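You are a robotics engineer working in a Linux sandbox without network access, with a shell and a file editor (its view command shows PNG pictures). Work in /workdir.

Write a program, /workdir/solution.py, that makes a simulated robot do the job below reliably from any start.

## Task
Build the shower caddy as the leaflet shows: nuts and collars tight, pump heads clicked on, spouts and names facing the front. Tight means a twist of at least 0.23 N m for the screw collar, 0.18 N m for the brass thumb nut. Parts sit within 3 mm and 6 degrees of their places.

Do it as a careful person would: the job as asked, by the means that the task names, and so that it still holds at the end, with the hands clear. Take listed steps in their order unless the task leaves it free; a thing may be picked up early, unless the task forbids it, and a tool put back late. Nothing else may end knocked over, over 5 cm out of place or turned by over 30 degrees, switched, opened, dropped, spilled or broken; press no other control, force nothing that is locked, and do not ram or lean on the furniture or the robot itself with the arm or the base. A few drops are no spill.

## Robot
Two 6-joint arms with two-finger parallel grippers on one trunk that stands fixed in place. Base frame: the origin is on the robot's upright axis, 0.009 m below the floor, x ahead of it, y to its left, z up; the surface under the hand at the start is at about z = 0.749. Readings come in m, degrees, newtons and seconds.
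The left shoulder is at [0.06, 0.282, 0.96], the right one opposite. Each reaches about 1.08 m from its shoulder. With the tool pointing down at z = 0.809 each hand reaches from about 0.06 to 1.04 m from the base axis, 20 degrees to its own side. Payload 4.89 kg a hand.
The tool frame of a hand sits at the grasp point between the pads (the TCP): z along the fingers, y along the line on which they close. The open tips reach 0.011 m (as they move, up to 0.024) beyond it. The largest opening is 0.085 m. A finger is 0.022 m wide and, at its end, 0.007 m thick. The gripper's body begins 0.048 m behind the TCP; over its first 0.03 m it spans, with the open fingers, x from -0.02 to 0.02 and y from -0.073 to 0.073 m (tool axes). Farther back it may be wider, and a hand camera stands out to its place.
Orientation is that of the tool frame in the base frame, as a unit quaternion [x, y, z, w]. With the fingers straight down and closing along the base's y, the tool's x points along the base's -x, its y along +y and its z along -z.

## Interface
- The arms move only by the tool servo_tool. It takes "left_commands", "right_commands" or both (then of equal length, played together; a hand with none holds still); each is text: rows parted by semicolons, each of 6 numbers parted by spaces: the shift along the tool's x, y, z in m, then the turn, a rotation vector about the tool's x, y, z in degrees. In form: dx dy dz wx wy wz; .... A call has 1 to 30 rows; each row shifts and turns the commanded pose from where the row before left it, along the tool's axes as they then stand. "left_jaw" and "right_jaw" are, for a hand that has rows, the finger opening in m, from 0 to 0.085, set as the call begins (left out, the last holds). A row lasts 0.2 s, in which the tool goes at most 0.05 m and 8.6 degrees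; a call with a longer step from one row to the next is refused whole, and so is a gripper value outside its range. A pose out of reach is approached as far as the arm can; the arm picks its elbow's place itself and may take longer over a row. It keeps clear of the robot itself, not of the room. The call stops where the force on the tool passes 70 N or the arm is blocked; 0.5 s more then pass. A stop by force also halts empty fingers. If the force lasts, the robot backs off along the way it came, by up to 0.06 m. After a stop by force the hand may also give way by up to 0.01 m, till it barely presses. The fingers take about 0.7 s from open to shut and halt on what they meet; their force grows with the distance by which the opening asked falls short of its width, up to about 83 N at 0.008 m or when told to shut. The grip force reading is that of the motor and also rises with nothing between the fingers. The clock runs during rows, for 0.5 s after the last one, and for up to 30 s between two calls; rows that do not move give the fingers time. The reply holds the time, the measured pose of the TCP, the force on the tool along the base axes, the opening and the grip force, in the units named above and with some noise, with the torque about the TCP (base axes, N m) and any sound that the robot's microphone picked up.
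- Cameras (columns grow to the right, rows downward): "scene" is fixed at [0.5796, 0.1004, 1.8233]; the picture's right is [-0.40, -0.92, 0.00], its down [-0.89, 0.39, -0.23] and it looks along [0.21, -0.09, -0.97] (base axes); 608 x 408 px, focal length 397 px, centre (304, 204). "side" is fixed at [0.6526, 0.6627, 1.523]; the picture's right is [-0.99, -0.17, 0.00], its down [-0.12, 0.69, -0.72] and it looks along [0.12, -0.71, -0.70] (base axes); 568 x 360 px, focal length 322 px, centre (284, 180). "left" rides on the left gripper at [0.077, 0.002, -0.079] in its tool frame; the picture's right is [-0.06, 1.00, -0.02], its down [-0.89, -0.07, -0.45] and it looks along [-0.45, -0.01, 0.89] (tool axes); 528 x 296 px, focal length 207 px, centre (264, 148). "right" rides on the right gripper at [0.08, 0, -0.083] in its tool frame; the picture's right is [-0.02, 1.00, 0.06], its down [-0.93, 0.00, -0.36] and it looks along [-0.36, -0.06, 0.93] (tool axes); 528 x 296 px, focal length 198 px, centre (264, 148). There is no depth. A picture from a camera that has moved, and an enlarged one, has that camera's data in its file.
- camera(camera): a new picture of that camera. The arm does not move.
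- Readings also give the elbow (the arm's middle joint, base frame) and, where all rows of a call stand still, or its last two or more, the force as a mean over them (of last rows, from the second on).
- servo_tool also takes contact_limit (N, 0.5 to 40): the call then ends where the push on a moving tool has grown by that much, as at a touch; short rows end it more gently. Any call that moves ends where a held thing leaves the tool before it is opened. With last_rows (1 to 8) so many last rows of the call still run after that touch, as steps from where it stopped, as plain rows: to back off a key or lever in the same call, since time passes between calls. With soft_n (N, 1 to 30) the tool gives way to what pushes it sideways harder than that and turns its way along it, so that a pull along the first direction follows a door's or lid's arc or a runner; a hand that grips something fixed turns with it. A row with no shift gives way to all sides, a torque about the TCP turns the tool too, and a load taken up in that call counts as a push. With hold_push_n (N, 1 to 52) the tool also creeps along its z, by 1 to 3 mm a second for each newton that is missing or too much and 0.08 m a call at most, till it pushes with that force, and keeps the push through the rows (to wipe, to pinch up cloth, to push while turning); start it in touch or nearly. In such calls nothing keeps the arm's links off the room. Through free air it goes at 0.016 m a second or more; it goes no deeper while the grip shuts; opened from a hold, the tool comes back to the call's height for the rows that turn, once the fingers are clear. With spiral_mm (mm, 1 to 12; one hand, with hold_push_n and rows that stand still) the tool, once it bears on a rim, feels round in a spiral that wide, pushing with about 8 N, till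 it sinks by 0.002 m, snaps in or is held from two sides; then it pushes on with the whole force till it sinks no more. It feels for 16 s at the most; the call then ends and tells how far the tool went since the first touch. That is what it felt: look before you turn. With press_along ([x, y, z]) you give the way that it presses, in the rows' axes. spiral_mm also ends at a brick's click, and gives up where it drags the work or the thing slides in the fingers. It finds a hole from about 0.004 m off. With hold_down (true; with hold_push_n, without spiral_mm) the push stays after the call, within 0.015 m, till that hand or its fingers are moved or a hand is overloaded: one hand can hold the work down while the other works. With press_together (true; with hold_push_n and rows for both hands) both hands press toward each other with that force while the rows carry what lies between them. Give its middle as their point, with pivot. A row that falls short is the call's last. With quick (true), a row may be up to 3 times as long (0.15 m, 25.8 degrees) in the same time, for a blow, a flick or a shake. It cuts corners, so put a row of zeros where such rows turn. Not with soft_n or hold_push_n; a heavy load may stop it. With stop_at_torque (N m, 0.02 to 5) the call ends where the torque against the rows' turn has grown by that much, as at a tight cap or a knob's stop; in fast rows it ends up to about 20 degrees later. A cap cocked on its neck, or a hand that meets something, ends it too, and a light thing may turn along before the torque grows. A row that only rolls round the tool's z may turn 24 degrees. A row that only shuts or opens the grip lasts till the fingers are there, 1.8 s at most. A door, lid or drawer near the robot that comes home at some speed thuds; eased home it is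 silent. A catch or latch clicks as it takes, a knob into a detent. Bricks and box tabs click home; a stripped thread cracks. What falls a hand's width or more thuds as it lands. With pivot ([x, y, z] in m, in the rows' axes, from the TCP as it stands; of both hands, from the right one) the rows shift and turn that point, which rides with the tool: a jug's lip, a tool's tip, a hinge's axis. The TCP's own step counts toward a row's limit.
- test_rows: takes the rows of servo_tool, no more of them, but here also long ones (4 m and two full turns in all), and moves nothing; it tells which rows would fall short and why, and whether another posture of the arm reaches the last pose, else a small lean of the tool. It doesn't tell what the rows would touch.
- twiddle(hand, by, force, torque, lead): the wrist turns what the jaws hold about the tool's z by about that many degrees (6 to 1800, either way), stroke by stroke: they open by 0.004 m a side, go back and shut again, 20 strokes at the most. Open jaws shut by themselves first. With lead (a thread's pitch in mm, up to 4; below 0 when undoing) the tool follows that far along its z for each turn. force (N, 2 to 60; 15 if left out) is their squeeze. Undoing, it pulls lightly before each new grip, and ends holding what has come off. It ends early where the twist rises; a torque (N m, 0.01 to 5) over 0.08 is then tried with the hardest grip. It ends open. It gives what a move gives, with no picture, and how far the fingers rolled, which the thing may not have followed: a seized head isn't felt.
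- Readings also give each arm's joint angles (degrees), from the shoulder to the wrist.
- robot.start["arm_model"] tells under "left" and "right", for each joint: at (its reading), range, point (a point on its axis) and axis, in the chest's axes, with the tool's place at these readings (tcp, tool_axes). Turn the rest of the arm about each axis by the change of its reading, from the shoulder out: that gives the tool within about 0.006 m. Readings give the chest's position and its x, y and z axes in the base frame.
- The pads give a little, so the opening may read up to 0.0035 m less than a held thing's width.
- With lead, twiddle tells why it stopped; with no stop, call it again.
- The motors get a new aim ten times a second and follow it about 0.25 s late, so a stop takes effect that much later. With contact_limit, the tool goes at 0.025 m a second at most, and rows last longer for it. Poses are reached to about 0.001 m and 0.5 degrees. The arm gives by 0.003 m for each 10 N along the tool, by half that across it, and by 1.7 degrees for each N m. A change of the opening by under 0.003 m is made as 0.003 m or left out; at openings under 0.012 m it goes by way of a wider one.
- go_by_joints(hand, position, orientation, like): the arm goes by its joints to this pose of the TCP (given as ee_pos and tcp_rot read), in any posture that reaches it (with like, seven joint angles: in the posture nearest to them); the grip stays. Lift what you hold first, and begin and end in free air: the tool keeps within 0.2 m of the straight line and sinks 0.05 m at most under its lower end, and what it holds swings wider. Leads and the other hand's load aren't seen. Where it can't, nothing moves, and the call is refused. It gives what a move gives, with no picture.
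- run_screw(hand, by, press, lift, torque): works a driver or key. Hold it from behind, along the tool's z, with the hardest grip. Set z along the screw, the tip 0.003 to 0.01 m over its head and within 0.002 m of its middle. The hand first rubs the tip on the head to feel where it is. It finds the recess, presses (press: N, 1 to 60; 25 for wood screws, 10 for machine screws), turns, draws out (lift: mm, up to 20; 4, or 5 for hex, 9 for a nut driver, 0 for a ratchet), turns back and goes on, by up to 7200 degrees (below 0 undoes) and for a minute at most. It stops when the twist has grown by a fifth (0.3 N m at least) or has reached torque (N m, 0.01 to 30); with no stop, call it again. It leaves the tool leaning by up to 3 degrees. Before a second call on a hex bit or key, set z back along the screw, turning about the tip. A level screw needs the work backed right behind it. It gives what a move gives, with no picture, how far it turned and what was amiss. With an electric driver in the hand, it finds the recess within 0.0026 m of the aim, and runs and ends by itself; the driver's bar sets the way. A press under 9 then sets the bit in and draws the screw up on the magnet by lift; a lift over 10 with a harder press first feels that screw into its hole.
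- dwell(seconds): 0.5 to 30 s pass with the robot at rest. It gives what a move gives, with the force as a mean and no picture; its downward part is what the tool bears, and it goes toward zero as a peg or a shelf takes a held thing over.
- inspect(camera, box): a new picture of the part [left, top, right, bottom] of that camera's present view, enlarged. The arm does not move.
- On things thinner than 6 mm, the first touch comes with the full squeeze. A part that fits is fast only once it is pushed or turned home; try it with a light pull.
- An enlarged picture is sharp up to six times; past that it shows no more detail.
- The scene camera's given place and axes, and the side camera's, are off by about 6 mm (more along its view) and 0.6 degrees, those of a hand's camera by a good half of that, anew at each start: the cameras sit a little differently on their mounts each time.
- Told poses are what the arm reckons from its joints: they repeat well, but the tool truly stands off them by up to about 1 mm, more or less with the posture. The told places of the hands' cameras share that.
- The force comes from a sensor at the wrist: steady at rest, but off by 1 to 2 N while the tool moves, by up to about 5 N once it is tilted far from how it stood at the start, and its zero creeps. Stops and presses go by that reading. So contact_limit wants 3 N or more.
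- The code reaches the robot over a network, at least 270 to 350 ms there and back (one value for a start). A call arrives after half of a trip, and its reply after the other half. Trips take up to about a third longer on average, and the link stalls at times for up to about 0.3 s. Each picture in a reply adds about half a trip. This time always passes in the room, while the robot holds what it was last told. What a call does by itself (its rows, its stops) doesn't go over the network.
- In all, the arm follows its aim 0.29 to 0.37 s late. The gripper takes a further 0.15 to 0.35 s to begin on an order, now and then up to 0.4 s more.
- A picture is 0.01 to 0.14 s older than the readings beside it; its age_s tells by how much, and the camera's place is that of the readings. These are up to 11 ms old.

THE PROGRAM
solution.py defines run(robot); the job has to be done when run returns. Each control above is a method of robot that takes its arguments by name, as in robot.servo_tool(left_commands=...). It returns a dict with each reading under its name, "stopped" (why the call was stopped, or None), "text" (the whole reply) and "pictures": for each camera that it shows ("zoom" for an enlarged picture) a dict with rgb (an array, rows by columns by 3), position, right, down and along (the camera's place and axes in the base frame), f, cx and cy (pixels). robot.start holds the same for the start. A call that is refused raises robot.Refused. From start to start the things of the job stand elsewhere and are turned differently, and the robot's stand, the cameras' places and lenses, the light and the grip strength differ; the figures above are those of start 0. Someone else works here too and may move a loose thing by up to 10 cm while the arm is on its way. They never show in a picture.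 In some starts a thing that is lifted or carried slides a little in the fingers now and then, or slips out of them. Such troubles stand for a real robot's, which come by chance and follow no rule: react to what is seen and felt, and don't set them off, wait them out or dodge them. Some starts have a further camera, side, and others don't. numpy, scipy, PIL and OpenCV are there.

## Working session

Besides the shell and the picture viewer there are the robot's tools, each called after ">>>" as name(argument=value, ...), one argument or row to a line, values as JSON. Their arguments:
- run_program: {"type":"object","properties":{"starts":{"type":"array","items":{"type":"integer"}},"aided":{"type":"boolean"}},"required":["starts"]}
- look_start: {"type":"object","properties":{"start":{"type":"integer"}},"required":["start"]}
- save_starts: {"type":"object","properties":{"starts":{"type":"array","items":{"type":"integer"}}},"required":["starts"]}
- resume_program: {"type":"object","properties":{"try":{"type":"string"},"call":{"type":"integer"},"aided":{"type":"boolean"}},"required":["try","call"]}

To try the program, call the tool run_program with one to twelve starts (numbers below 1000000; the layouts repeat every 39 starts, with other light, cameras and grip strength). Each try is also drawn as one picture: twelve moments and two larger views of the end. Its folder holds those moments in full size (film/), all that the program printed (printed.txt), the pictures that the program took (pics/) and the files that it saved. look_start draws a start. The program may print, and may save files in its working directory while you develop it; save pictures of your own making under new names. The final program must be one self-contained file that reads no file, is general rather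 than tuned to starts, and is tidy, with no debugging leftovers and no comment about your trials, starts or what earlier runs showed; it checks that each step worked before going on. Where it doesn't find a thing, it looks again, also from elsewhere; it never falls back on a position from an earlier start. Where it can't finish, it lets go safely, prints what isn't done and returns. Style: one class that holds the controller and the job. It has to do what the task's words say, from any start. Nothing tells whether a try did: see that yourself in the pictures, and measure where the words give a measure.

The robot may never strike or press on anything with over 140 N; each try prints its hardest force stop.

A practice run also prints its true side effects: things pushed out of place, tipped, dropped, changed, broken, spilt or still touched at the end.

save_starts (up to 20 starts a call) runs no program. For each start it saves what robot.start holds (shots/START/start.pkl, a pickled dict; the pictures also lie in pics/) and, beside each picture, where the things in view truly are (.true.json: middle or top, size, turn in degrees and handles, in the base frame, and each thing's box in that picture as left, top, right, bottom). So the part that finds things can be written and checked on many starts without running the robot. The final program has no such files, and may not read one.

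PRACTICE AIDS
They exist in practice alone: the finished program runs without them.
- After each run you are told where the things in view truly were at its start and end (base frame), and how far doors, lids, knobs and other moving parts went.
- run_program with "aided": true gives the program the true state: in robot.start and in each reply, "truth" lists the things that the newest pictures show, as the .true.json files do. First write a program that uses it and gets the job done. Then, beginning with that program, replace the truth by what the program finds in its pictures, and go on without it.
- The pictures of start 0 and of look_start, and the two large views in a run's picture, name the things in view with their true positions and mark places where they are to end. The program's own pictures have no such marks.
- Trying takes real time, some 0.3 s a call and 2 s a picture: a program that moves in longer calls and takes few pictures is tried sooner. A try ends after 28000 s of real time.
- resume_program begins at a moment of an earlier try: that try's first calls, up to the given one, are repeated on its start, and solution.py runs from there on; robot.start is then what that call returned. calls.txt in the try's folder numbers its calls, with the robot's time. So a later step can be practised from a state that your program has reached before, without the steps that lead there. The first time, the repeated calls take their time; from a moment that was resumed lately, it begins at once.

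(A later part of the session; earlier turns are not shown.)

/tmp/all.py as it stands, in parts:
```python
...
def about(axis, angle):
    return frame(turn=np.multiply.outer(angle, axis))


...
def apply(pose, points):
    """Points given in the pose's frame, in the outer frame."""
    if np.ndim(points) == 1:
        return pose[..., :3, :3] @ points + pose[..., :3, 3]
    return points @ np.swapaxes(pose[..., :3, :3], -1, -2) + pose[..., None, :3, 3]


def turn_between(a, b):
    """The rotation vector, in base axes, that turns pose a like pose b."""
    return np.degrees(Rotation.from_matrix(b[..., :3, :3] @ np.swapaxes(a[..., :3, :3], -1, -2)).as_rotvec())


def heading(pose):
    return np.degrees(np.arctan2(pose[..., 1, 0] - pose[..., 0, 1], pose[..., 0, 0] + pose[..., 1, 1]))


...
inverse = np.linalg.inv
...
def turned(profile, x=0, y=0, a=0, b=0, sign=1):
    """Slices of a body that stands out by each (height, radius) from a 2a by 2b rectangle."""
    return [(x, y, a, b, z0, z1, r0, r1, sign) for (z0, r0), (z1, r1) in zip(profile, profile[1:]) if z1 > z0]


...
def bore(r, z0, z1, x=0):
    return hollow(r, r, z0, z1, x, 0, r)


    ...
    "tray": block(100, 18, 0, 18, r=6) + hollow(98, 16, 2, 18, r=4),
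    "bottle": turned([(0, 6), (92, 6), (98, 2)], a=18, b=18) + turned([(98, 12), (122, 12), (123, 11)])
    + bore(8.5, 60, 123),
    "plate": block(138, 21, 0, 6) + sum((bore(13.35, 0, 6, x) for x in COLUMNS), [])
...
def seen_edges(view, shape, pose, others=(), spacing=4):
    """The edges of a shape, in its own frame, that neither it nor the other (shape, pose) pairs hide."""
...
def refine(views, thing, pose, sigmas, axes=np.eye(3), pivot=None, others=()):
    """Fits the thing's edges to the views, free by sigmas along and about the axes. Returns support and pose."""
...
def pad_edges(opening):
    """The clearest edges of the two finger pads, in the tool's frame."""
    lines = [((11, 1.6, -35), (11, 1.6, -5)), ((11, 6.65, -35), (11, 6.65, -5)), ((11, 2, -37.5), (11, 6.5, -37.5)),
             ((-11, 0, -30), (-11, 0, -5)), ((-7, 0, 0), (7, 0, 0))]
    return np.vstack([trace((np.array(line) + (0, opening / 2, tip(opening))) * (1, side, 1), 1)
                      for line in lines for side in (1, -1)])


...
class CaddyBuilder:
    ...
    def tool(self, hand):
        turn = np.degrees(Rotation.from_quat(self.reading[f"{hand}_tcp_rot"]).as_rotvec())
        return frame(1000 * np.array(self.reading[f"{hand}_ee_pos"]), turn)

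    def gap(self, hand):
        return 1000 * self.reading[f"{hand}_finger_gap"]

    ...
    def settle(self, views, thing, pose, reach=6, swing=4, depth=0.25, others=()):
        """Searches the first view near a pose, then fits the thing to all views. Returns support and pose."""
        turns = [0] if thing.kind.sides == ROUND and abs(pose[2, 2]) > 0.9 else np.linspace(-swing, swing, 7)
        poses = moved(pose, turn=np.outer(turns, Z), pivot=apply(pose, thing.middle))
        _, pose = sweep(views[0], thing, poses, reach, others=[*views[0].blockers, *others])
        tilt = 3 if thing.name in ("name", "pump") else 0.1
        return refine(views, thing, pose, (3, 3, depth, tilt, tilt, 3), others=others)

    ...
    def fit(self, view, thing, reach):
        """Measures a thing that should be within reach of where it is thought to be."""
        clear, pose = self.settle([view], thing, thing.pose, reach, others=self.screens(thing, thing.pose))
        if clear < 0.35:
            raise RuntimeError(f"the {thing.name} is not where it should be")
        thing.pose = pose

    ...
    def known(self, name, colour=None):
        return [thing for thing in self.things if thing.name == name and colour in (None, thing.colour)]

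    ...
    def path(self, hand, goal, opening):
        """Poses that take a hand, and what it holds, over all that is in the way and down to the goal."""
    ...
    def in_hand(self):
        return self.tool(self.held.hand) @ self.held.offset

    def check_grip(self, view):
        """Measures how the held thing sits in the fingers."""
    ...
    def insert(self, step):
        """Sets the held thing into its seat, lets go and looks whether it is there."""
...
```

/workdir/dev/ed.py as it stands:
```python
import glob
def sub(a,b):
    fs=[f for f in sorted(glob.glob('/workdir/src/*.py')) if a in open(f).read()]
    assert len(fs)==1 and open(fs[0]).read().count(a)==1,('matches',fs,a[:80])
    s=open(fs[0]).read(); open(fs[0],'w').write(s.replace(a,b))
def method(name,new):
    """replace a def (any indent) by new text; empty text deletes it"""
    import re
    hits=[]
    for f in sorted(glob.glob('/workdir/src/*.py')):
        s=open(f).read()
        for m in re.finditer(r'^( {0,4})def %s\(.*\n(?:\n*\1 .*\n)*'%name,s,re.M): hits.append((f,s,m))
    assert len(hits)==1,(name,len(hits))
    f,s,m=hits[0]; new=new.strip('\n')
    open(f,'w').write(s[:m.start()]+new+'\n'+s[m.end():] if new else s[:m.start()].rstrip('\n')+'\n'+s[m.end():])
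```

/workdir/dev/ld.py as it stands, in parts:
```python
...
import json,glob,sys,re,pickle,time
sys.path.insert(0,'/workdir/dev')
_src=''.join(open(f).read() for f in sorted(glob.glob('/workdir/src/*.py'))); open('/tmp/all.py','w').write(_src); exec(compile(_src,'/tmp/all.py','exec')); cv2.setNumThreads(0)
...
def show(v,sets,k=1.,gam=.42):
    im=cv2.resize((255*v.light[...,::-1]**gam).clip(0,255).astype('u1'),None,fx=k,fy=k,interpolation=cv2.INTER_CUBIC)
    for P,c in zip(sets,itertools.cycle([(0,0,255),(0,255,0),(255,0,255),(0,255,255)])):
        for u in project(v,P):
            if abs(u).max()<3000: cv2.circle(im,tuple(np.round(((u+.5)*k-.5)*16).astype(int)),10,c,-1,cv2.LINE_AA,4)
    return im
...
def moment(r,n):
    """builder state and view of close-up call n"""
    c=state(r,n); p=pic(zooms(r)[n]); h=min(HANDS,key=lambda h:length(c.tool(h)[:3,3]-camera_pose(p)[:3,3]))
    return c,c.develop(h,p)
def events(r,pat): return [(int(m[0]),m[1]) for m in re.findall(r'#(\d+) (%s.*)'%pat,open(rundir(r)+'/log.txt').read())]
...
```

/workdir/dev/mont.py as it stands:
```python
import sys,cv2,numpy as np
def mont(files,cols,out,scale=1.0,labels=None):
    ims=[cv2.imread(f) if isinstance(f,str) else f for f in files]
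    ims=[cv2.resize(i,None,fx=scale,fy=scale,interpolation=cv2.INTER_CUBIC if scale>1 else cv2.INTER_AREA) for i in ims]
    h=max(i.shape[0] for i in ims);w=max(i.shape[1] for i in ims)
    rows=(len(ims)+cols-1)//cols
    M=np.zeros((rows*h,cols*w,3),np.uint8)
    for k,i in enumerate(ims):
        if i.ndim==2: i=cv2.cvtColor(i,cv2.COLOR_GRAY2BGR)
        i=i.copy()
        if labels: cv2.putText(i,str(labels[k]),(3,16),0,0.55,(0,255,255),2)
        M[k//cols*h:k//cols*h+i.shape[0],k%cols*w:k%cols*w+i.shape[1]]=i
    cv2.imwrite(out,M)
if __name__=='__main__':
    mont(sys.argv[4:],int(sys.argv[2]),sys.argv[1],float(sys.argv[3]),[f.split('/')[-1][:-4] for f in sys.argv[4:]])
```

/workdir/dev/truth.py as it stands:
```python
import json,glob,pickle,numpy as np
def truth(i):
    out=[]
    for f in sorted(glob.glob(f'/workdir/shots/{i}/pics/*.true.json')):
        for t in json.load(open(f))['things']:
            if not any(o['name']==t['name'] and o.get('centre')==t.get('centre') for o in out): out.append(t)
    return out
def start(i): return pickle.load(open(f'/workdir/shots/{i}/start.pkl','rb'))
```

View /workdir/view/a.png

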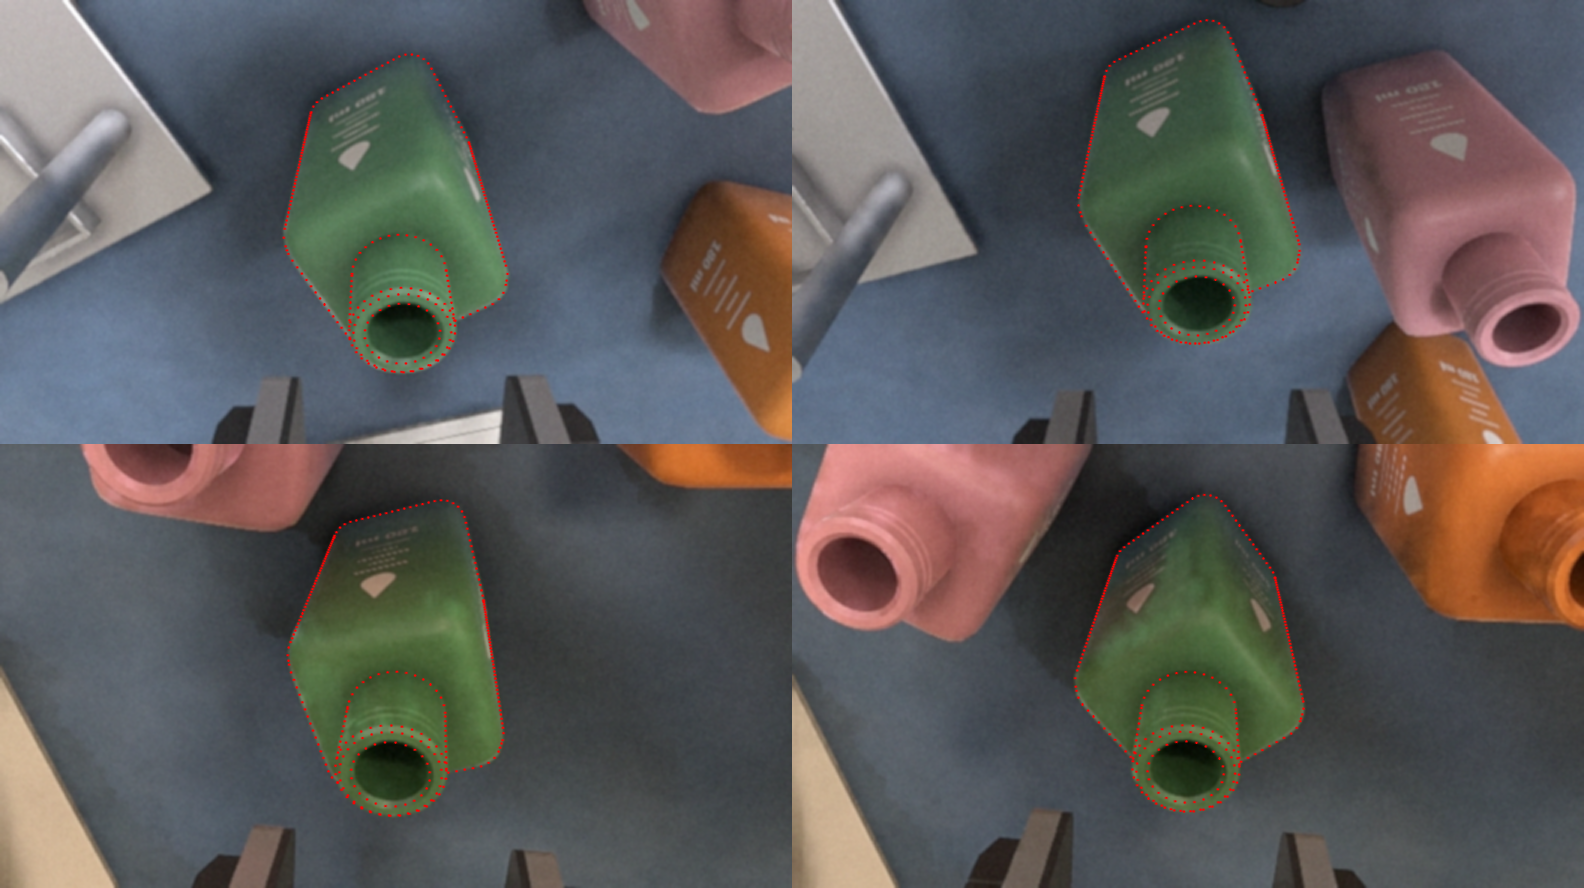

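```bash
cd /workdir && python3 - <<'EOF'
import sys; sys.path.insert(0,'/workdir/dev')
from ed import *
sub('''turned([(0, 6), (92, 6), (98, 2)], a=18, b=18) + turned([(98, 12), (122, 12), (123, 11)])
    + bore(8.5, 60, 123),''','''turned([(0, 6.6), (2, 8.6), (89.6, 8.6), (93.9, 7.5), (97.1, 4.4), (98.2, 0.1)], a=15.5, b=15.5)
    + turned([(98.2, 12), (121.6, 12), (122.6, 11)]) + bore(8.5, 60, 122.6),''')
EOF
python3 - <<'EOF'
import sys; sys.path.insert(0,'/workdir/dev')
from ld import *
_r=refine
import ld
def rf(*a,**k):
    r=_r(*a,**k); print('%.2f'%r[0],end=' '); return r
ld.refine=rf
for r in ('013_1','013_2','013_3','013_4'):
    g=[n for n,_ in events(r,'grip bottle')]; f=[n for n,_ in events(r,'fit bottle')]
    for n in [n for n in g if n-5 in f or n-6 in f][:3]:
        m=max(k for k in f if k<n); c,v=moment(r,m); c2,v2=moment(r,n); t=c.known('bottle',c2.held.thing.colour)[0]; c.fit(v,t,14)
        d=(heading(t.pose)-heading(c2.held.origin)+45)%90-45; c2.held.offset=c2.held.offset@about(Z,d); o=c2.in_hand(); c2.check_grip(v2)
        print(r,n,'dyaw %.1f'%d,(t.pose-c2.held.origin)[:3,3],'foot',(c2.in_hand()-o)[:3,3],turn_between(o,c2.in_hand()))
EOF
sed -n '/SCREW/,$p' runs/013_start4/log.txt | cut -c1-150 | awk 'NR<12||NR>30'; sed -n '/SCREW/,$p' runs/013_start3/log.txt | cut -c1-150 | (head -14; echo ...; tail -12)
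```

```text
0.77 0.22 0.42 013_1 57 dyaw 1.6 [-0.09 -1.03  0.17] foot [21.05 -6.56 -0.25] [ -3.69 -10.53  -0.33]
0.72 0.25 0.43 013_1 104 dyaw 2.5 [-0.63 -0.91  0.19] foot [16.85 -6.21  0.51] [-3.06 -8.56 -2.17]
0.71 0.22 0.39 013_1 151 dyaw 2.1 [-0.66 -1.29  0.19] foot [20.86 -7.81 -0.39] [ -3.89 -10.7   -2.36]
0.79 0.25 0.47 013_2 51 dyaw 1.7 [-0.48 -1.45  0.09] foot [19.74 -4.98  0.08] [ -2.25 -10.22  -1.75]
0.77 0.37 0.52 013_2 98 dyaw 1.9 [ 0.04 -0.4   0.12] foot [15.96 -3.5   0.06] [-1.64 -8.31 -0.37]
0.78 0.36 0.52 013_2 145 dyaw 1.5 [-0.01  0.13  0.15] foot [15.72 -3.01  0.04] [-1.61 -8.22  0.63]
0.83 0.48 0.47 013_3 67 dyaw 3.7 [ 1.74 -0.52 -0.06] foot [ 1.92 -2.03  0.1 ] [-0.67 -0.77 -0.29]
0.82 0.46 0.48 013_3 114 dyaw 4.2 [-0.04 -0.89  0.07] foot [ 0.57 -0.43 -0.21] [-0.23 -0.31 -0.31]
0.82 0.47 0.57 013_3 161 dyaw 7.8 [ 2.2  -0.77  0.06] foot [ 4.73 -3.78  0.54] [-1.53 -2.28 -3.98]
0.85 0.66 013_4 62 dyaw -0.6 [0.08 0.44 0.1 ] foot [ 0.8   1.01 -0.06] [ 0.28 -0.34 -0.77]
0.88 0.67 013_4 79 dyaw 1.8 [ 0.01 -0.2   0.08] foot [ 0.89 -0.31  0.05] [-0.07 -0.08 -0.5 ]
0.86 0.71 013_4 96 dyaw 3.6 [-0.04  0.22  0.14] foot [ 0.31  0.11 -0.13] [0.1  0.06 0.06]
 266.4 #132 SCREW left tilt 0 arc 300
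 273.6 #133   . l 27 left_=0.033 [869.2  46.8 905.1] F [ 0.5 -0.3  0.1] T 0.04 0.06 0.01 gap 33.6 0 e21 s162
 273.6 #134 fit nut brass 0.79 [870.1  47.  854.7] h-84.4 t0.1 moved [ 1.5 -0.3  0.2] [ 0.   0.  -0.2]
 275.6 #135   . l 3 [869.8  47.6 892. ] F [ 0.2 -0.4 -0.4] T 0.06 0.02 0.02 gap 33.6 0 e23 s162
 277.2 #136   . l 3 conta=8 [870.3  46.8 880.6] F [ 0.6  0.6 -0.4] T -0.11 0.11 0.0 gap 33.6 0 e25 s162
 277.2 #136 feel False [ 0.2 -0.2  0.4]
 278.7 #137   . l 1 left_=0.0215 [870.2  46.7 880.5] F [ 0.9  0.4 -0.6] T -0.08 0.15 0.02 gap 24.9 16 e25 s162
 282.6 #138   . l 15 stop_=0.12 [870.5  47.4 879.6] F [-2.4  2.   4.5] T 0.04 0.11 0.03 gap 24.9 17 e24 s-138
 284.6 #139   . l 1 left_=0.033 [870.5  47.5 879.5] F [ 0.4 -0.2  0. ] T 0.01 0.05 0.02 gap 33.1 0 e24 s-138
 288.4 #140   . l 14 quick=1 [870.4  46.6 877.8] F [ 0.  -0.9 -0.3] T 0.14 -0.01 0.02 gap 33.1 0 e26 s162
 289.9 #141   . l 1 left_=0.0215 [870.3  46.5 877.7] F [-0.1 -1.2 -0.1] T 0.16 0.01 0.03 gap 24.9 16 e26 s162
 345.8 #161   . l 1 left_=0.0215 [870.7  46.7 874.1] F [ 1.7  1.3 -0.5] T -0.04 0.16 0.0 gap 24.9 17 e25 s163
 349.9 #162   . l 15 stop_=0.12 [869.4  46.9 872.7] F [-1.9  0.1  0.1] T -0.12 0.02 -0.05 gap 24.4 14 e25 s-129 stopped in row 15 (left hand): the tor
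 351.4 #163   . l 1 left_=0.033 [870.5  47.4 872.7] F [ 1.1  0.1 -0.5] T -0.03 0.15 0.02 gap 33.6 0 e25 s-129
 354.9 #164   . l 13 quick=1 [870.5  46.6 874.7] F [ 0.3 -0.9 -0.5] T 0.13 0.03 -0.01 gap 33.6 0 e25 s162
 356.5 #165   . l 1 left_=0.0215 [870.5  46.6 875. ] F [ 0.5 -0.2 -0.5] T 0.07 0.01 0.0 gap 24.9 16 e25 s162
 358.0 #166   . l 15 stop_=0.12 [870.1  46.7 874.4] F [ 0.2  1.1 -0.3] T 0.02 -0.06 -0.01 gap 24.9 16 e25 s151 stopped in row 4 (left hand): the torqu
 359.2 #167   . l 1 left_=0 [870.1  46.7 874.5] F [-0.6  1.9  0. ] T -0.2 0.01 0.02 gap 24.9 53 e25 s151
 363.0 #168   . l 30 stop_=0.3 [870.1  46.6 874.3] F [-0.7  0.3 -0.2] T -0.12 -0.03 -0.18 gap 24.9 52 e25 s129 stopped in row 10 (left hand): the torq
 364.6 #169   . l 1 left_=0.033 [870.1  46.6 874.3] F [-0.1  0.1  0.1] T -0.02 -0.02 0.02 gap 33.1 0 e25 s130
 366.1 #170   . l 3 [870.   46.5 904.3] F [ 1.2  0.1 -0.5] T -0.01 0.16 0.0 gap 33.1 0 e20 s130
 366.1 #171 fit nut brass 0.81 [870.3  46.4 848.4] h-84.1 t0.0 moved [ 0.2 -0.5  0.2] [0. 0. 0.]
 372.8 #172   . l 26 left_=0.085 right=0.085 [ 421.9  601.6 1100.3] F [ 1.3 -0.2  0.3] T 0.04 0.18 0.02 gap 85.3 0 e109 s-46
 372.8 #172 END real 462 cpu 38
 907.1 #372 SCREW right tilt -30 arc 160
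 912.2 #373   . r 17 right=0.0311 [907.3 -82.7 900.6] F [-1.   1.1  0.7] T -0.18 -0.12 -0.04 gap 32.3 0 e20 s-97
 912.2 #374 fit nut brass 0.77 [906.9 -77.6 848.5] h-98.3 t0.1 moved [ 1.1 -1.6  0.2] [ 0.   0.  -0.1]
 914.4 #375   . r 3 [909.1 -85.2 887.6] F [-1.3  1.1  1.1] T -0.24 -0.16 -0.07 gap 32.3 0 e20 s-98
 915.9 #376   . r 3 conta=8 [907.9 -84.2 876. ] F [-0.9  1.4  0.8] T -0.26 -0.13 -0.02 gap 32.3 0 e22 s-98
 915.9 #376 feel False [-0.5  0.4 -0. ]
 917.5 #377   . r 1 right=0.0196 [907.9 -84.  876.1] F [-1.   1.5  0.9] T -0.28 -0.12 -0.03 gap 23.1 20 e23 s-98
 920.9 #378   . r 21 stop_=0.12 [901.  -80.4 876. ] F [ 0.2 -2.1  0.8] T 0.14 -0.05 0.05 gap 23.1 20 e64 s-14 stopped in row 11 (right hand): the torq
 922.7 #379   . r 1 right=0 [900.9 -80.4 876. ] F [-0.2 -1.3  0.2] T 0.14 -0.03 0.07 gap 23.1 34 e64 s-13
 929.7 #380   . r 30 stop_=0.3 [902.5 -72.  875.9] F [-0.3 -2.   0.8] T 0.53 0.01 0.18 gap 23.1 34 e38 s63
 930.9 #381   . r 1 stop_=0.3 [902.7 -71.7 875.9] F [ 0.2 -2.3  0.6] T 0.36 0.0 0.17 gap 23.1 34 e36 s66
 933.2 #382   . r 1 right=0.0311 [902.7 -71.8 875.9] F [-0.2 -2.4  0.9] T 0.35 0.0 0.16 gap 31.4 0 e36 s66
 936.5 #383   . r 12 quick=1 [908.  -84.2 875.9] F [-1.2  1.3  0.5] T -0.21 -0.15 -0.07 gap 31.4 0 e23 s-97
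 938.1 #384   . r 1 right=0.0196 [908.1 -84.2 876. ] F [-1.2  1.4  0.8] T -0.24 -0.15 -0.07 gap 23.1 20 e23 s-97
...
1182.0 #465   . r 1 stop_=0.3 [902.2 -74.4 870.5] F [ 0.9 -3.2  0.8] T 0.41 0.06 0.23 gap 22.8 34 e46 s52
1183.6 #466   . r 1 right=0.0311 [902.2 -74.4 870.5] F [ 0.3 -3.3  0.6] T 0.45 0.06 0.21 gap 30.7 0 e46 s52
1186.8 #467   . r 11 quick=1 [908.6 -84.9 871.3] F [-0.7  0.8  0.6] T -0.15 -0.08 -0.04 gap 30.7 0 e23 s-97
1188.6 #468   . r 1 right=0.0196 [908.6 -84.9 871.4] F [-1.   0.5  0.7] T -0.11 -0.12 -0.07 gap 23.1 20 e23 s-97
1191.1 #469   . r 21 stop_=0.12 [902.6 -83.9 871.2] F [ 0.7 -0.6  0.1] T -0.01 -0.05 -0.02 gap 22.4 19 e59 s-45 stopped in row 9 (right hand): the tor
1192.7 #470   . r 1 right=0 [902.6 -83.9 871.2] F [-1.  -0.6  0.2] T 0.11 -0.09 0.01 gap 22.4 34 e59 s-46
1196.0 #471   . r 30 stop_=0.3 [901.7 -82.4 871. ] F [-0.5 -1.4  0.2] T 0.06 -0.06 -0.11 gap 22.4 33 e64 s-26 stopped in row 9 (right hand): the torqu
1197.6 #472   . r 1 right=0.0311 [901.6 -82.4 871. ] F [-0.4 -1.3  0.1] T 0.15 -0.03 0.06 gap 31.7 0 e64 s-26
1199.2 #473   . r 3 [901.6 -82.4 900.8] F [-0.5 -1.  -0.1] T 0.09 -0.07 0.05 gap 31.7 0 e63 s-26
1199.2 #474 fit nut brass 0.77 [907.  -77.6 842.7] h-98.2 t0.0 moved [0.1 0.  0.3] [ 0. -0. -0.]
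1205.9 #475   . l 26 left_=0.085 right=0.085 [ 420.2  599.8 1099.9] F [-0.4  0.1 -0.2] T -0.04 -0.08 0.02 gap 85.1 0 e109 s-46
1205.9 #475 END real 1726 cpu 53
```

```bash
cd /workdir && python3 - <<'EOF'
import sys; sys.path.insert(0,'/workdir/dev')
from ld import *
ims=[]
for r,n in (('013_1',57),('013_2',51),('013_2',98),('013_3',67)):
    c,v=moment(r,n); t=c.held.thing; im=show(v,[apply(c.in_hand(),seen_edges(v,t.shape,c.in_hand(),v.blockers,8)[:,:3]),apply(v.tool,pad_edges(c.gap('left'))[::3,:3])],1.5); ims.append(im)
    print(r,c.fix['left'][:3,3],turn_between(np.eye(4),c.fix['left']),(v.tool-c.tool('left'))[:3,3])
mont(ims,2,'view/a.png')
EOF
```

```text
013_1 [-0.24  0.1  -3.95] [ 0.02 -0.05  0.24] [0.21 0.54 0.26]
013_2 [-0.63 -0.45  4.68] [-0.15 -0.07 -0.01] [-0.09 -0.12 -0.33]
013_2 [-0.63 -0.45  4.68] [-0.15 -0.07 -0.01] [ 0.35 -0.26 -0.31]
013_3 [-2.29  3.03 -3.49] [-0.02 -0.31 -0.16] [-0.04 -0.28 -0.08]
```

View /workdir/view/a.png

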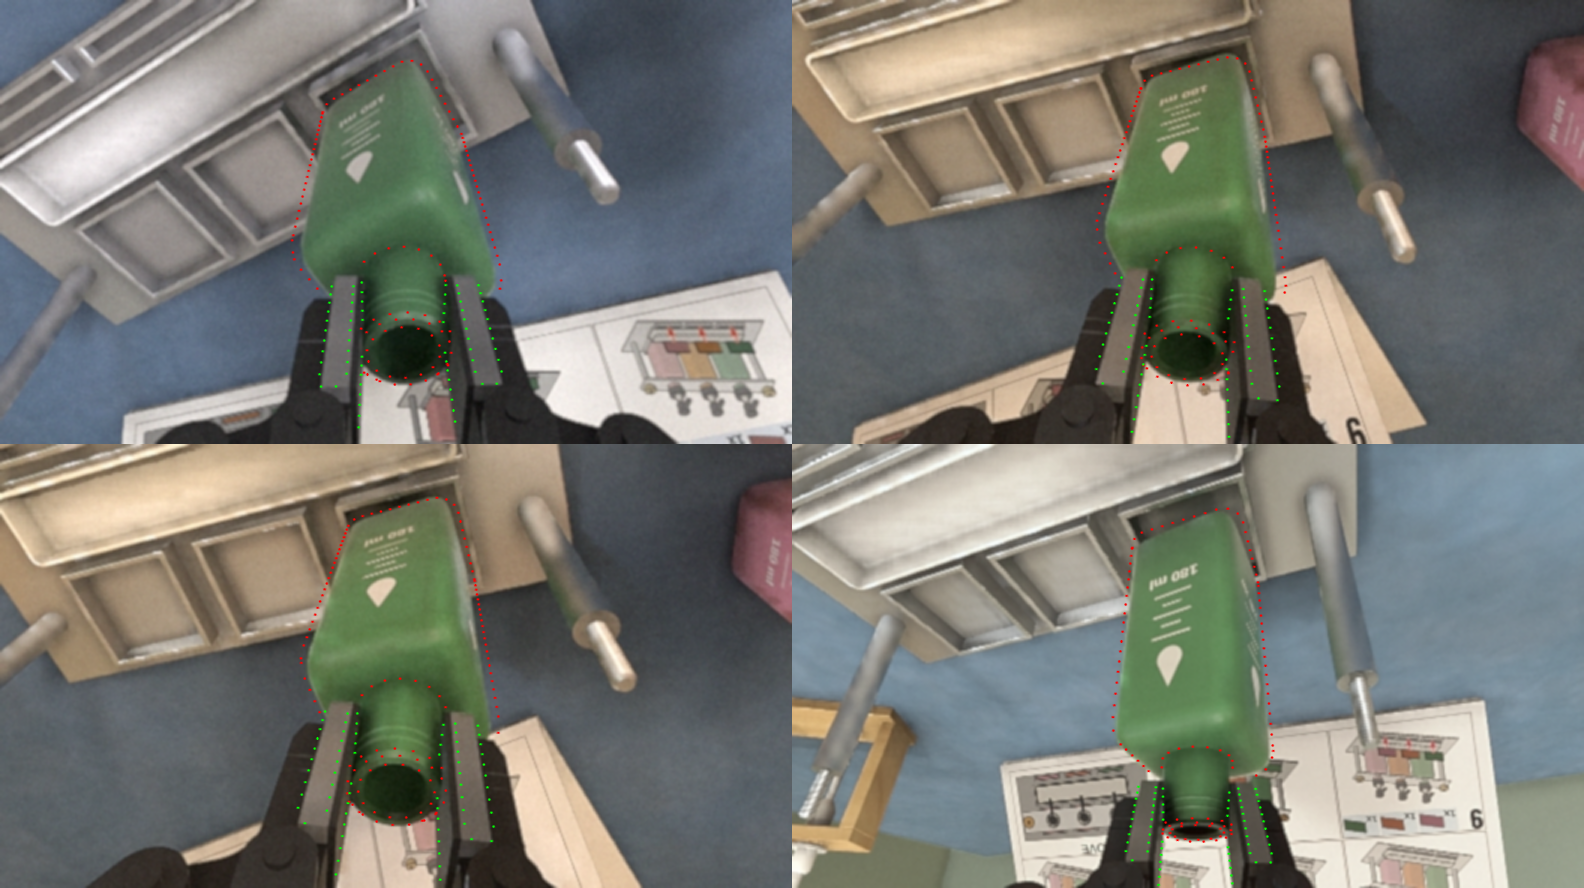

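```bash
cd /workdir && python3 - <<'EOF'
import sys; sys.path.insert(0,'/workdir/dev')
from ld import *
for r in ('013_1','013_2','013_3','013_4'):
    g=[n for n,_ in events(r,'grip bottle')]; f=[n for n,_ in events(r,'fit bottle')]
    for n in [n for n in g if n-5 in f or n-6 in f]:
        m=max(k for k in f if k<n); c,v=moment(r,m); c2,v2=moment(r,n); t=c.known('bottle',c2.held.thing.colour)[0]; _,t.pose=c.settle([v],t,t.pose,14,12)
        d=(heading(t.pose)-heading(c2.held.origin)+45)%90-45; o=c2.in_hand()@about(Z,d); T=c2.tool(c2.held.hand); cl=T[:3,1]
        axes = np.array([np.cross(cl, o[:3, 2]), cl, o[:3, 2]]).T
        s,p=max((refine([v2],t,o@about(Z,a),(.7,.4,.3,.2,.7,3),axes,apply(o,c2.held.point)) for a in range(-16,17,4)),key=lambda a:a[0])
        ang=lambda p:np.degrees(np.arctan2(*(p[:3,:3].T@cl)[1::-1]))%90
        print(r,n,'%.2f closing %.1f -> %.1f gap %.1f'%(s,ang(o),ang(p),c2.gap(c2.held.hand)/c.scale),'foot',(p-o)[:3,3]@axes,(turn_between(o,p)@axes)[:2])
EOF
```

```text
013_1 57 0.39 closing 58.5 -> 71.0 gap 21.3 foot [-0.39  0.44 -0.03] [0.03 0.14]
013_1 104 0.39 closing 57.5 -> 74.5 gap 21.3 foot [-0.44  0.2   0.03] [-0.02  0.3 ]
013_1 151 0.37 closing 57.8 -> 70.1 gap 21.3 foot [-0.71  0.27 -0.09] [0.  0.2]
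013_1 198 0.35 closing 67.5 -> 71.7 gap 21.3 foot [ 1.1  -0.8   0.05] [-0.13 -0.29]
013_1 245 0.38 closing 58.2 -> 67.2 gap 21.3 foot [-0.98  0.1  -0.02] [-0.03  0.41]
013_2 51 0.43 closing 68.3 -> 84.2 gap 21.3 foot [ 0.78  0.25 -0.07] [ 0.08 -0.35]
013_2 98 0.45 closing 68.1 -> 79.4 gap 21.7 foot [ 2.06  0.22 -0.05] [ 0.07 -0.67]
013_2 145 0.51 closing 68.4 -> 74.1 gap 21.3 foot [ 0.22 -0.24 -0.01] [-0.03  0.14]
013_2 192 0.39 closing 56.7 -> 69.3 gap 21.3 foot [-0.61 -0.15  0.14] [-0.09  0.6 ]
013_2 239 0.35 closing 46.8 -> 27.6 gap 21.3 foot [-0.07  0.6   0.06] [0.13 0.18]
013_2 286 0.42 closing 58.1 -> 75.5 gap 21.3 foot [-0.04  0.49  0.02] [0.04 0.1 ]
013_3 67 0.61 closing 67.0 -> 79.7 gap 22.4 foot [-0.11  0.15  0.03] [0.01 0.21]
013_3 114 0.57 closing 63.8 -> 73.0 gap 22.4 foot [ 0.85 -0.19 -0.17] [-0.05 -0.52]
013_3 161 0.60 closing 60.7 -> 70.6 gap 22.4 foot [ 1.52 -0.13  0.11] [ 0.   -0.44]
013_3 208 0.58 closing 67.6 -> 78.7 gap 22.4 foot [-1.47  0.23 -0.13] [-0.06  0.45]
013_3 255 0.64 closing 57.0 -> 70.0 gap 22.4 foot [-0.8   0.89 -0.05] [0.15 0.37]
013_3 272 0.59 closing 56.8 -> 67.4 gap 22.4 foot [0.88 0.72 0.01] [ 0.16 -0.22]
013_3 289 0.70 closing 57.5 -> 65.8 gap 22.4 foot [ 0.7   0.67 -0.32] [ 0.12 -0.09]
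013_3 336 0.66 closing 57.4 -> 66.2 gap 22.4 foot [ 1.12  0.29 -0.21] [ 0.04 -0.27]
013_4 62 0.70 closing 80.7 -> 87.0 gap 23.1 foot [ 0.71 -0.03 -0.13] [ 0.05 -0.17]
013_4 79 0.68 closing 68.2 -> 70.3 gap 23.4 foot [ 0.52 -0.03  0.13] [-0.02 -0.01]
013_4 96 0.71 closing 46.4 -> 47.3 gap 23.4 foot [ 0.34  0.29 -0.12] [0.07 0.05]
```

```bash
cd /workdir && python3 - <<'EOF'
import sys; sys.path.insert(0,'/workdir/dev')
from ld import *
for r in ('013_1','013_2','013_3','013_4'):
    g=[n for n,_ in events(r,'grip bottle')]; f=[n for n,_ in events(r,'fit bottle')]
    for n in [n for n in g if n-5 in f or n-6 in f][:3]:
        m=max(k for k in f if k<n); c,v=moment(r,m); c2,v2=moment(r,n); t=c.known('bottle',c2.held.thing.colour)[0]; _,t.pose=c.settle([v],t,t.pose,14,12)
        d=(heading(t.pose)-heading(c2.held.origin)+45)%90-45; o=c2.in_hand()@about(Z,d); T=c2.tool(c2.held.hand); cl=T[:3,1]
        axes = np.array([np.cross(cl, o[:3, 2]), cl, o[:3, 2]]).T
        S=lambda k:T@np.diag([1,k,1,1])@inverse(T)
        s,p,k=max(((*refine([v2],t,S(k)@o,(.7,.4,.3,.2,.7,1),axes,apply(o,c2.held.point)),k) for k in np.arange(.84,1.01,.01)),key=lambda a:a[0])
        p=S(1/k)@p
        print(r,n,'%.2f k %.2f gap/w %.3f F %.0f'%(s,k,c2.gap(c2.held.hand)/c.scale/24,c2.reading['left_gripper_force']),'foot',(p-o)[:3,3]@axes,(turn_between(o,p)@axes))
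EOF
```

```text
013_1 57 0.63 k 0.90 gap/w 0.887 F 59 foot [-0.26 -0.12  0.08] [-0.2  -0.04  0.39]
013_1 104 0.63 k 0.90 gap/w 0.887 F 59 foot [-0.51 -0.07  0.14] [-0.16  0.2   0.45]
013_1 151 0.62 k 0.90 gap/w 0.887 F 59 foot [-0.88 -0.31  0.04] [-0.22  0.13  0.4 ]
013_2 51 0.70 k 0.87 gap/w 0.887 F 70 foot [-1.   -0.05 -0.08] [0.04 0.18 0.44]
013_2 98 0.73 k 0.89 gap/w 0.905 F 55 foot [ 0.17 -0.52  0.12] [-0.11  0.04  0.46]
013_2 145 0.69 k 0.91 gap/w 0.887 F 54 foot [-0.45 -0.13  0.17] [-0.01  0.3   1.22]
013_3 67 0.71 k 0.92 gap/w 0.932 F 21 foot [1.71 0.01 0.11] [ 0.09 -0.75  0.87]
013_3 114 0.71 k 0.93 gap/w 0.932 F 23 foot [ 0.34 -0.58 -0.19] [-0.21 -0.43  0.43]
013_3 161 0.69 k 0.94 gap/w 0.932 F 21 foot [ 2.42 -0.35  0.11] [-0.06 -0.87 -0.18]
013_4 62 0.71 k 0.97 gap/w 0.961 F 32 foot [-0.62  0.67  0.01] [ 0.24  0.16 -1.52]
013_4 79 0.72 k 0.96 gap/w 0.973 F 33 foot [-0.25  0.07  0.22] [0.08 0.13 1.02]
013_4 96 0.75 k 0.96 gap/w 0.973 F 39 foot [-0.7   0.01  0.01] [0.04 0.11 0.32]
```

```bash
cd /workdir && grep -l "^c yaw" runs/*/log.txt; grep -h "yaw" $(grep -l "^c yaw" runs/*/log.txt | tail -1) | cut -c1-150
```

```text
runs/009_start0/log.txt
c yaw 115.9 z 0.8994 [0.1, 0.4, -0.2] [[-0.02, -0.02, 0.04], [-0.04, 0.0, 0.05]] 49.0
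c yaw 113.3 z 0.8997 [0.3, 0.0, 0.8] [[0.04, -0.04, 0.38], [0.05, -0.05, 0.25]] 49.1
c yaw 110.5 z 0.8997 [-0.2, 0.0, -0.1] [[0.05, -0.15, 0.44], [0.05, -0.12, 0.28]] 49.0
c yaw 107.7 z 0.8996 [0.3, 0.5, 0.6] [[-0.03, -0.02, 0.65], [-0.02, -0.05, 0.44]] 48.8
open yaw 107.0 z 0.8996 [0.1, 0.0, 0.1] [[0.01, 0.0, 0.06], [0.02, -0.04, 0.05]] 0.0
free yaw 60.3 z 0.8949 [0.5, 0.8, -0.2] [[-0.1, 0.1, 0.02], [-0.11, 0.05, 0.01]] 0.1
nut yaw 60.3 z 0.8949 [2.0, -0.7, -0.4] [[-0.27, -0.36, 0.07], [-0.14, -0.27, 0.04]] 49.6
n yaw 56.3 z 0.8948 [-1.2, 0.7, 0.8] [[0.28, 0.37, 0.17], [-0.34, -0.24, 0.28], [-0.34, -0.36, 0.17]] 49.6
n yaw 52.2 z 0.8947 [-1.5, -0.1, -0.6] [[-0.36, -0.27, 0.31], [-0.35, -0.31, 0.2], [0.28, 0.27, 0.05]] 49.3
n yaw 48.2 z 0.8945 [-1.1, 0.5, -0.4] [[0.09, 0.14, 0.44], [0.11, 0.02, 0.11], [-0.28, -0.28, 0.15]] 49.0
n yaw 44.0 z 0.8942 [-5.4, 4.1, 0.8] [[0.34, 0.38, 0.21], [-0.36, -0.35, 0.13], [-0.28, -0.29, 0.14]] 49.7
n yaw 40.0 z 0.894 [-0.6, 0.1, 0.0] [[-0.29, -0.33, 0.15], [-0.29, -0.42, 0.0], [0.3, 0.37, -0.1]] 48.6
n yaw 35.7 z 0.8942 [-2.6, 2.7, -0.8] [[-0.19, -0.22, 0.15], [0.07, 0.16, -0.06], [-0.24, -0.19, -0.03]] 46.5
n yaw 32.3 z 0.894 [1.9, -0.8, -0.3] [[-0.32, -0.22, 0.21], [-0.05, -0.15, 0.22], [-0.23, -0.15, -0.03]] 45.2
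n yaw 28.4 z 0.8944 [-1.0, 0.1, -1.7] [[-0.08, -0.15, 0.37], [0.32, 0.08, 0.04], [-0.4, -0.17, 0.21]] 45.5
n yaw 24.6 z 0.895 [0.3, 1.2, -1.5] [[-0.39, -0.01, 0.46], [-0.31, 0.03, 0.28], [-0.43, -0.05, 0.27]] 45.8
n yaw 20.6 z 0.8955 [0.0, 1.6, -0.4] [[0.16, 0.0, 0.54], [-0.51, -0.03, 0.3], [0.12, -0.09, 0.23]] 46.2
n yaw 16.4 z 0.8962 [0.5, 0.5, -0.4] [[-0.39, -0.03, 0.46], [-0.54, -0.07, 0.24], [0.5, 0.08, 0.19]] 46.4
n yaw 12.3 z 0.896 [-0.3, 0.2, -0.3] [[0.5, 0.02, 0.29], [-0.29, -0.08, 0.31], [0.59, 0.06, 0.16]] 48.4
n yaw 8.3 z 0.8963 [-0.5, -0.1, -0.1] [[-0.4, -0.06, 0.44], [0.02, 0.05, 0.09], [0.53, 0.02, 0.06]] 49.4
n yaw 4.2 z 0.8961 [2.5, -2.8, -0.2] [[0.47, -0.02, 0.3], [-0.07, 0.07, 0.03], [0.34, 0.03, -0.04]] 49.9
n yaw -0.1 z 0.8958 [-0.3, 1.0, -0.1] [[-0.29, -0.09, 0.25], [0.06, 0.13, -0.12], [0.37, -0.04, -0.01]] 49.4
n yaw -3.9 z 0.8956 [0.9, 0.9, 0.1] [[0.44, 0.0, 0.17], [-0.17, -0.07, 0.16], [-0.5, -0.07, -0.03]] 48.0
open yaw -3.9 z 0.8956 [0.0, -0.1, 0.0] [[0.03, -0.08, 0.0], [0.01, -0.06, 0.0]] 0.0
```

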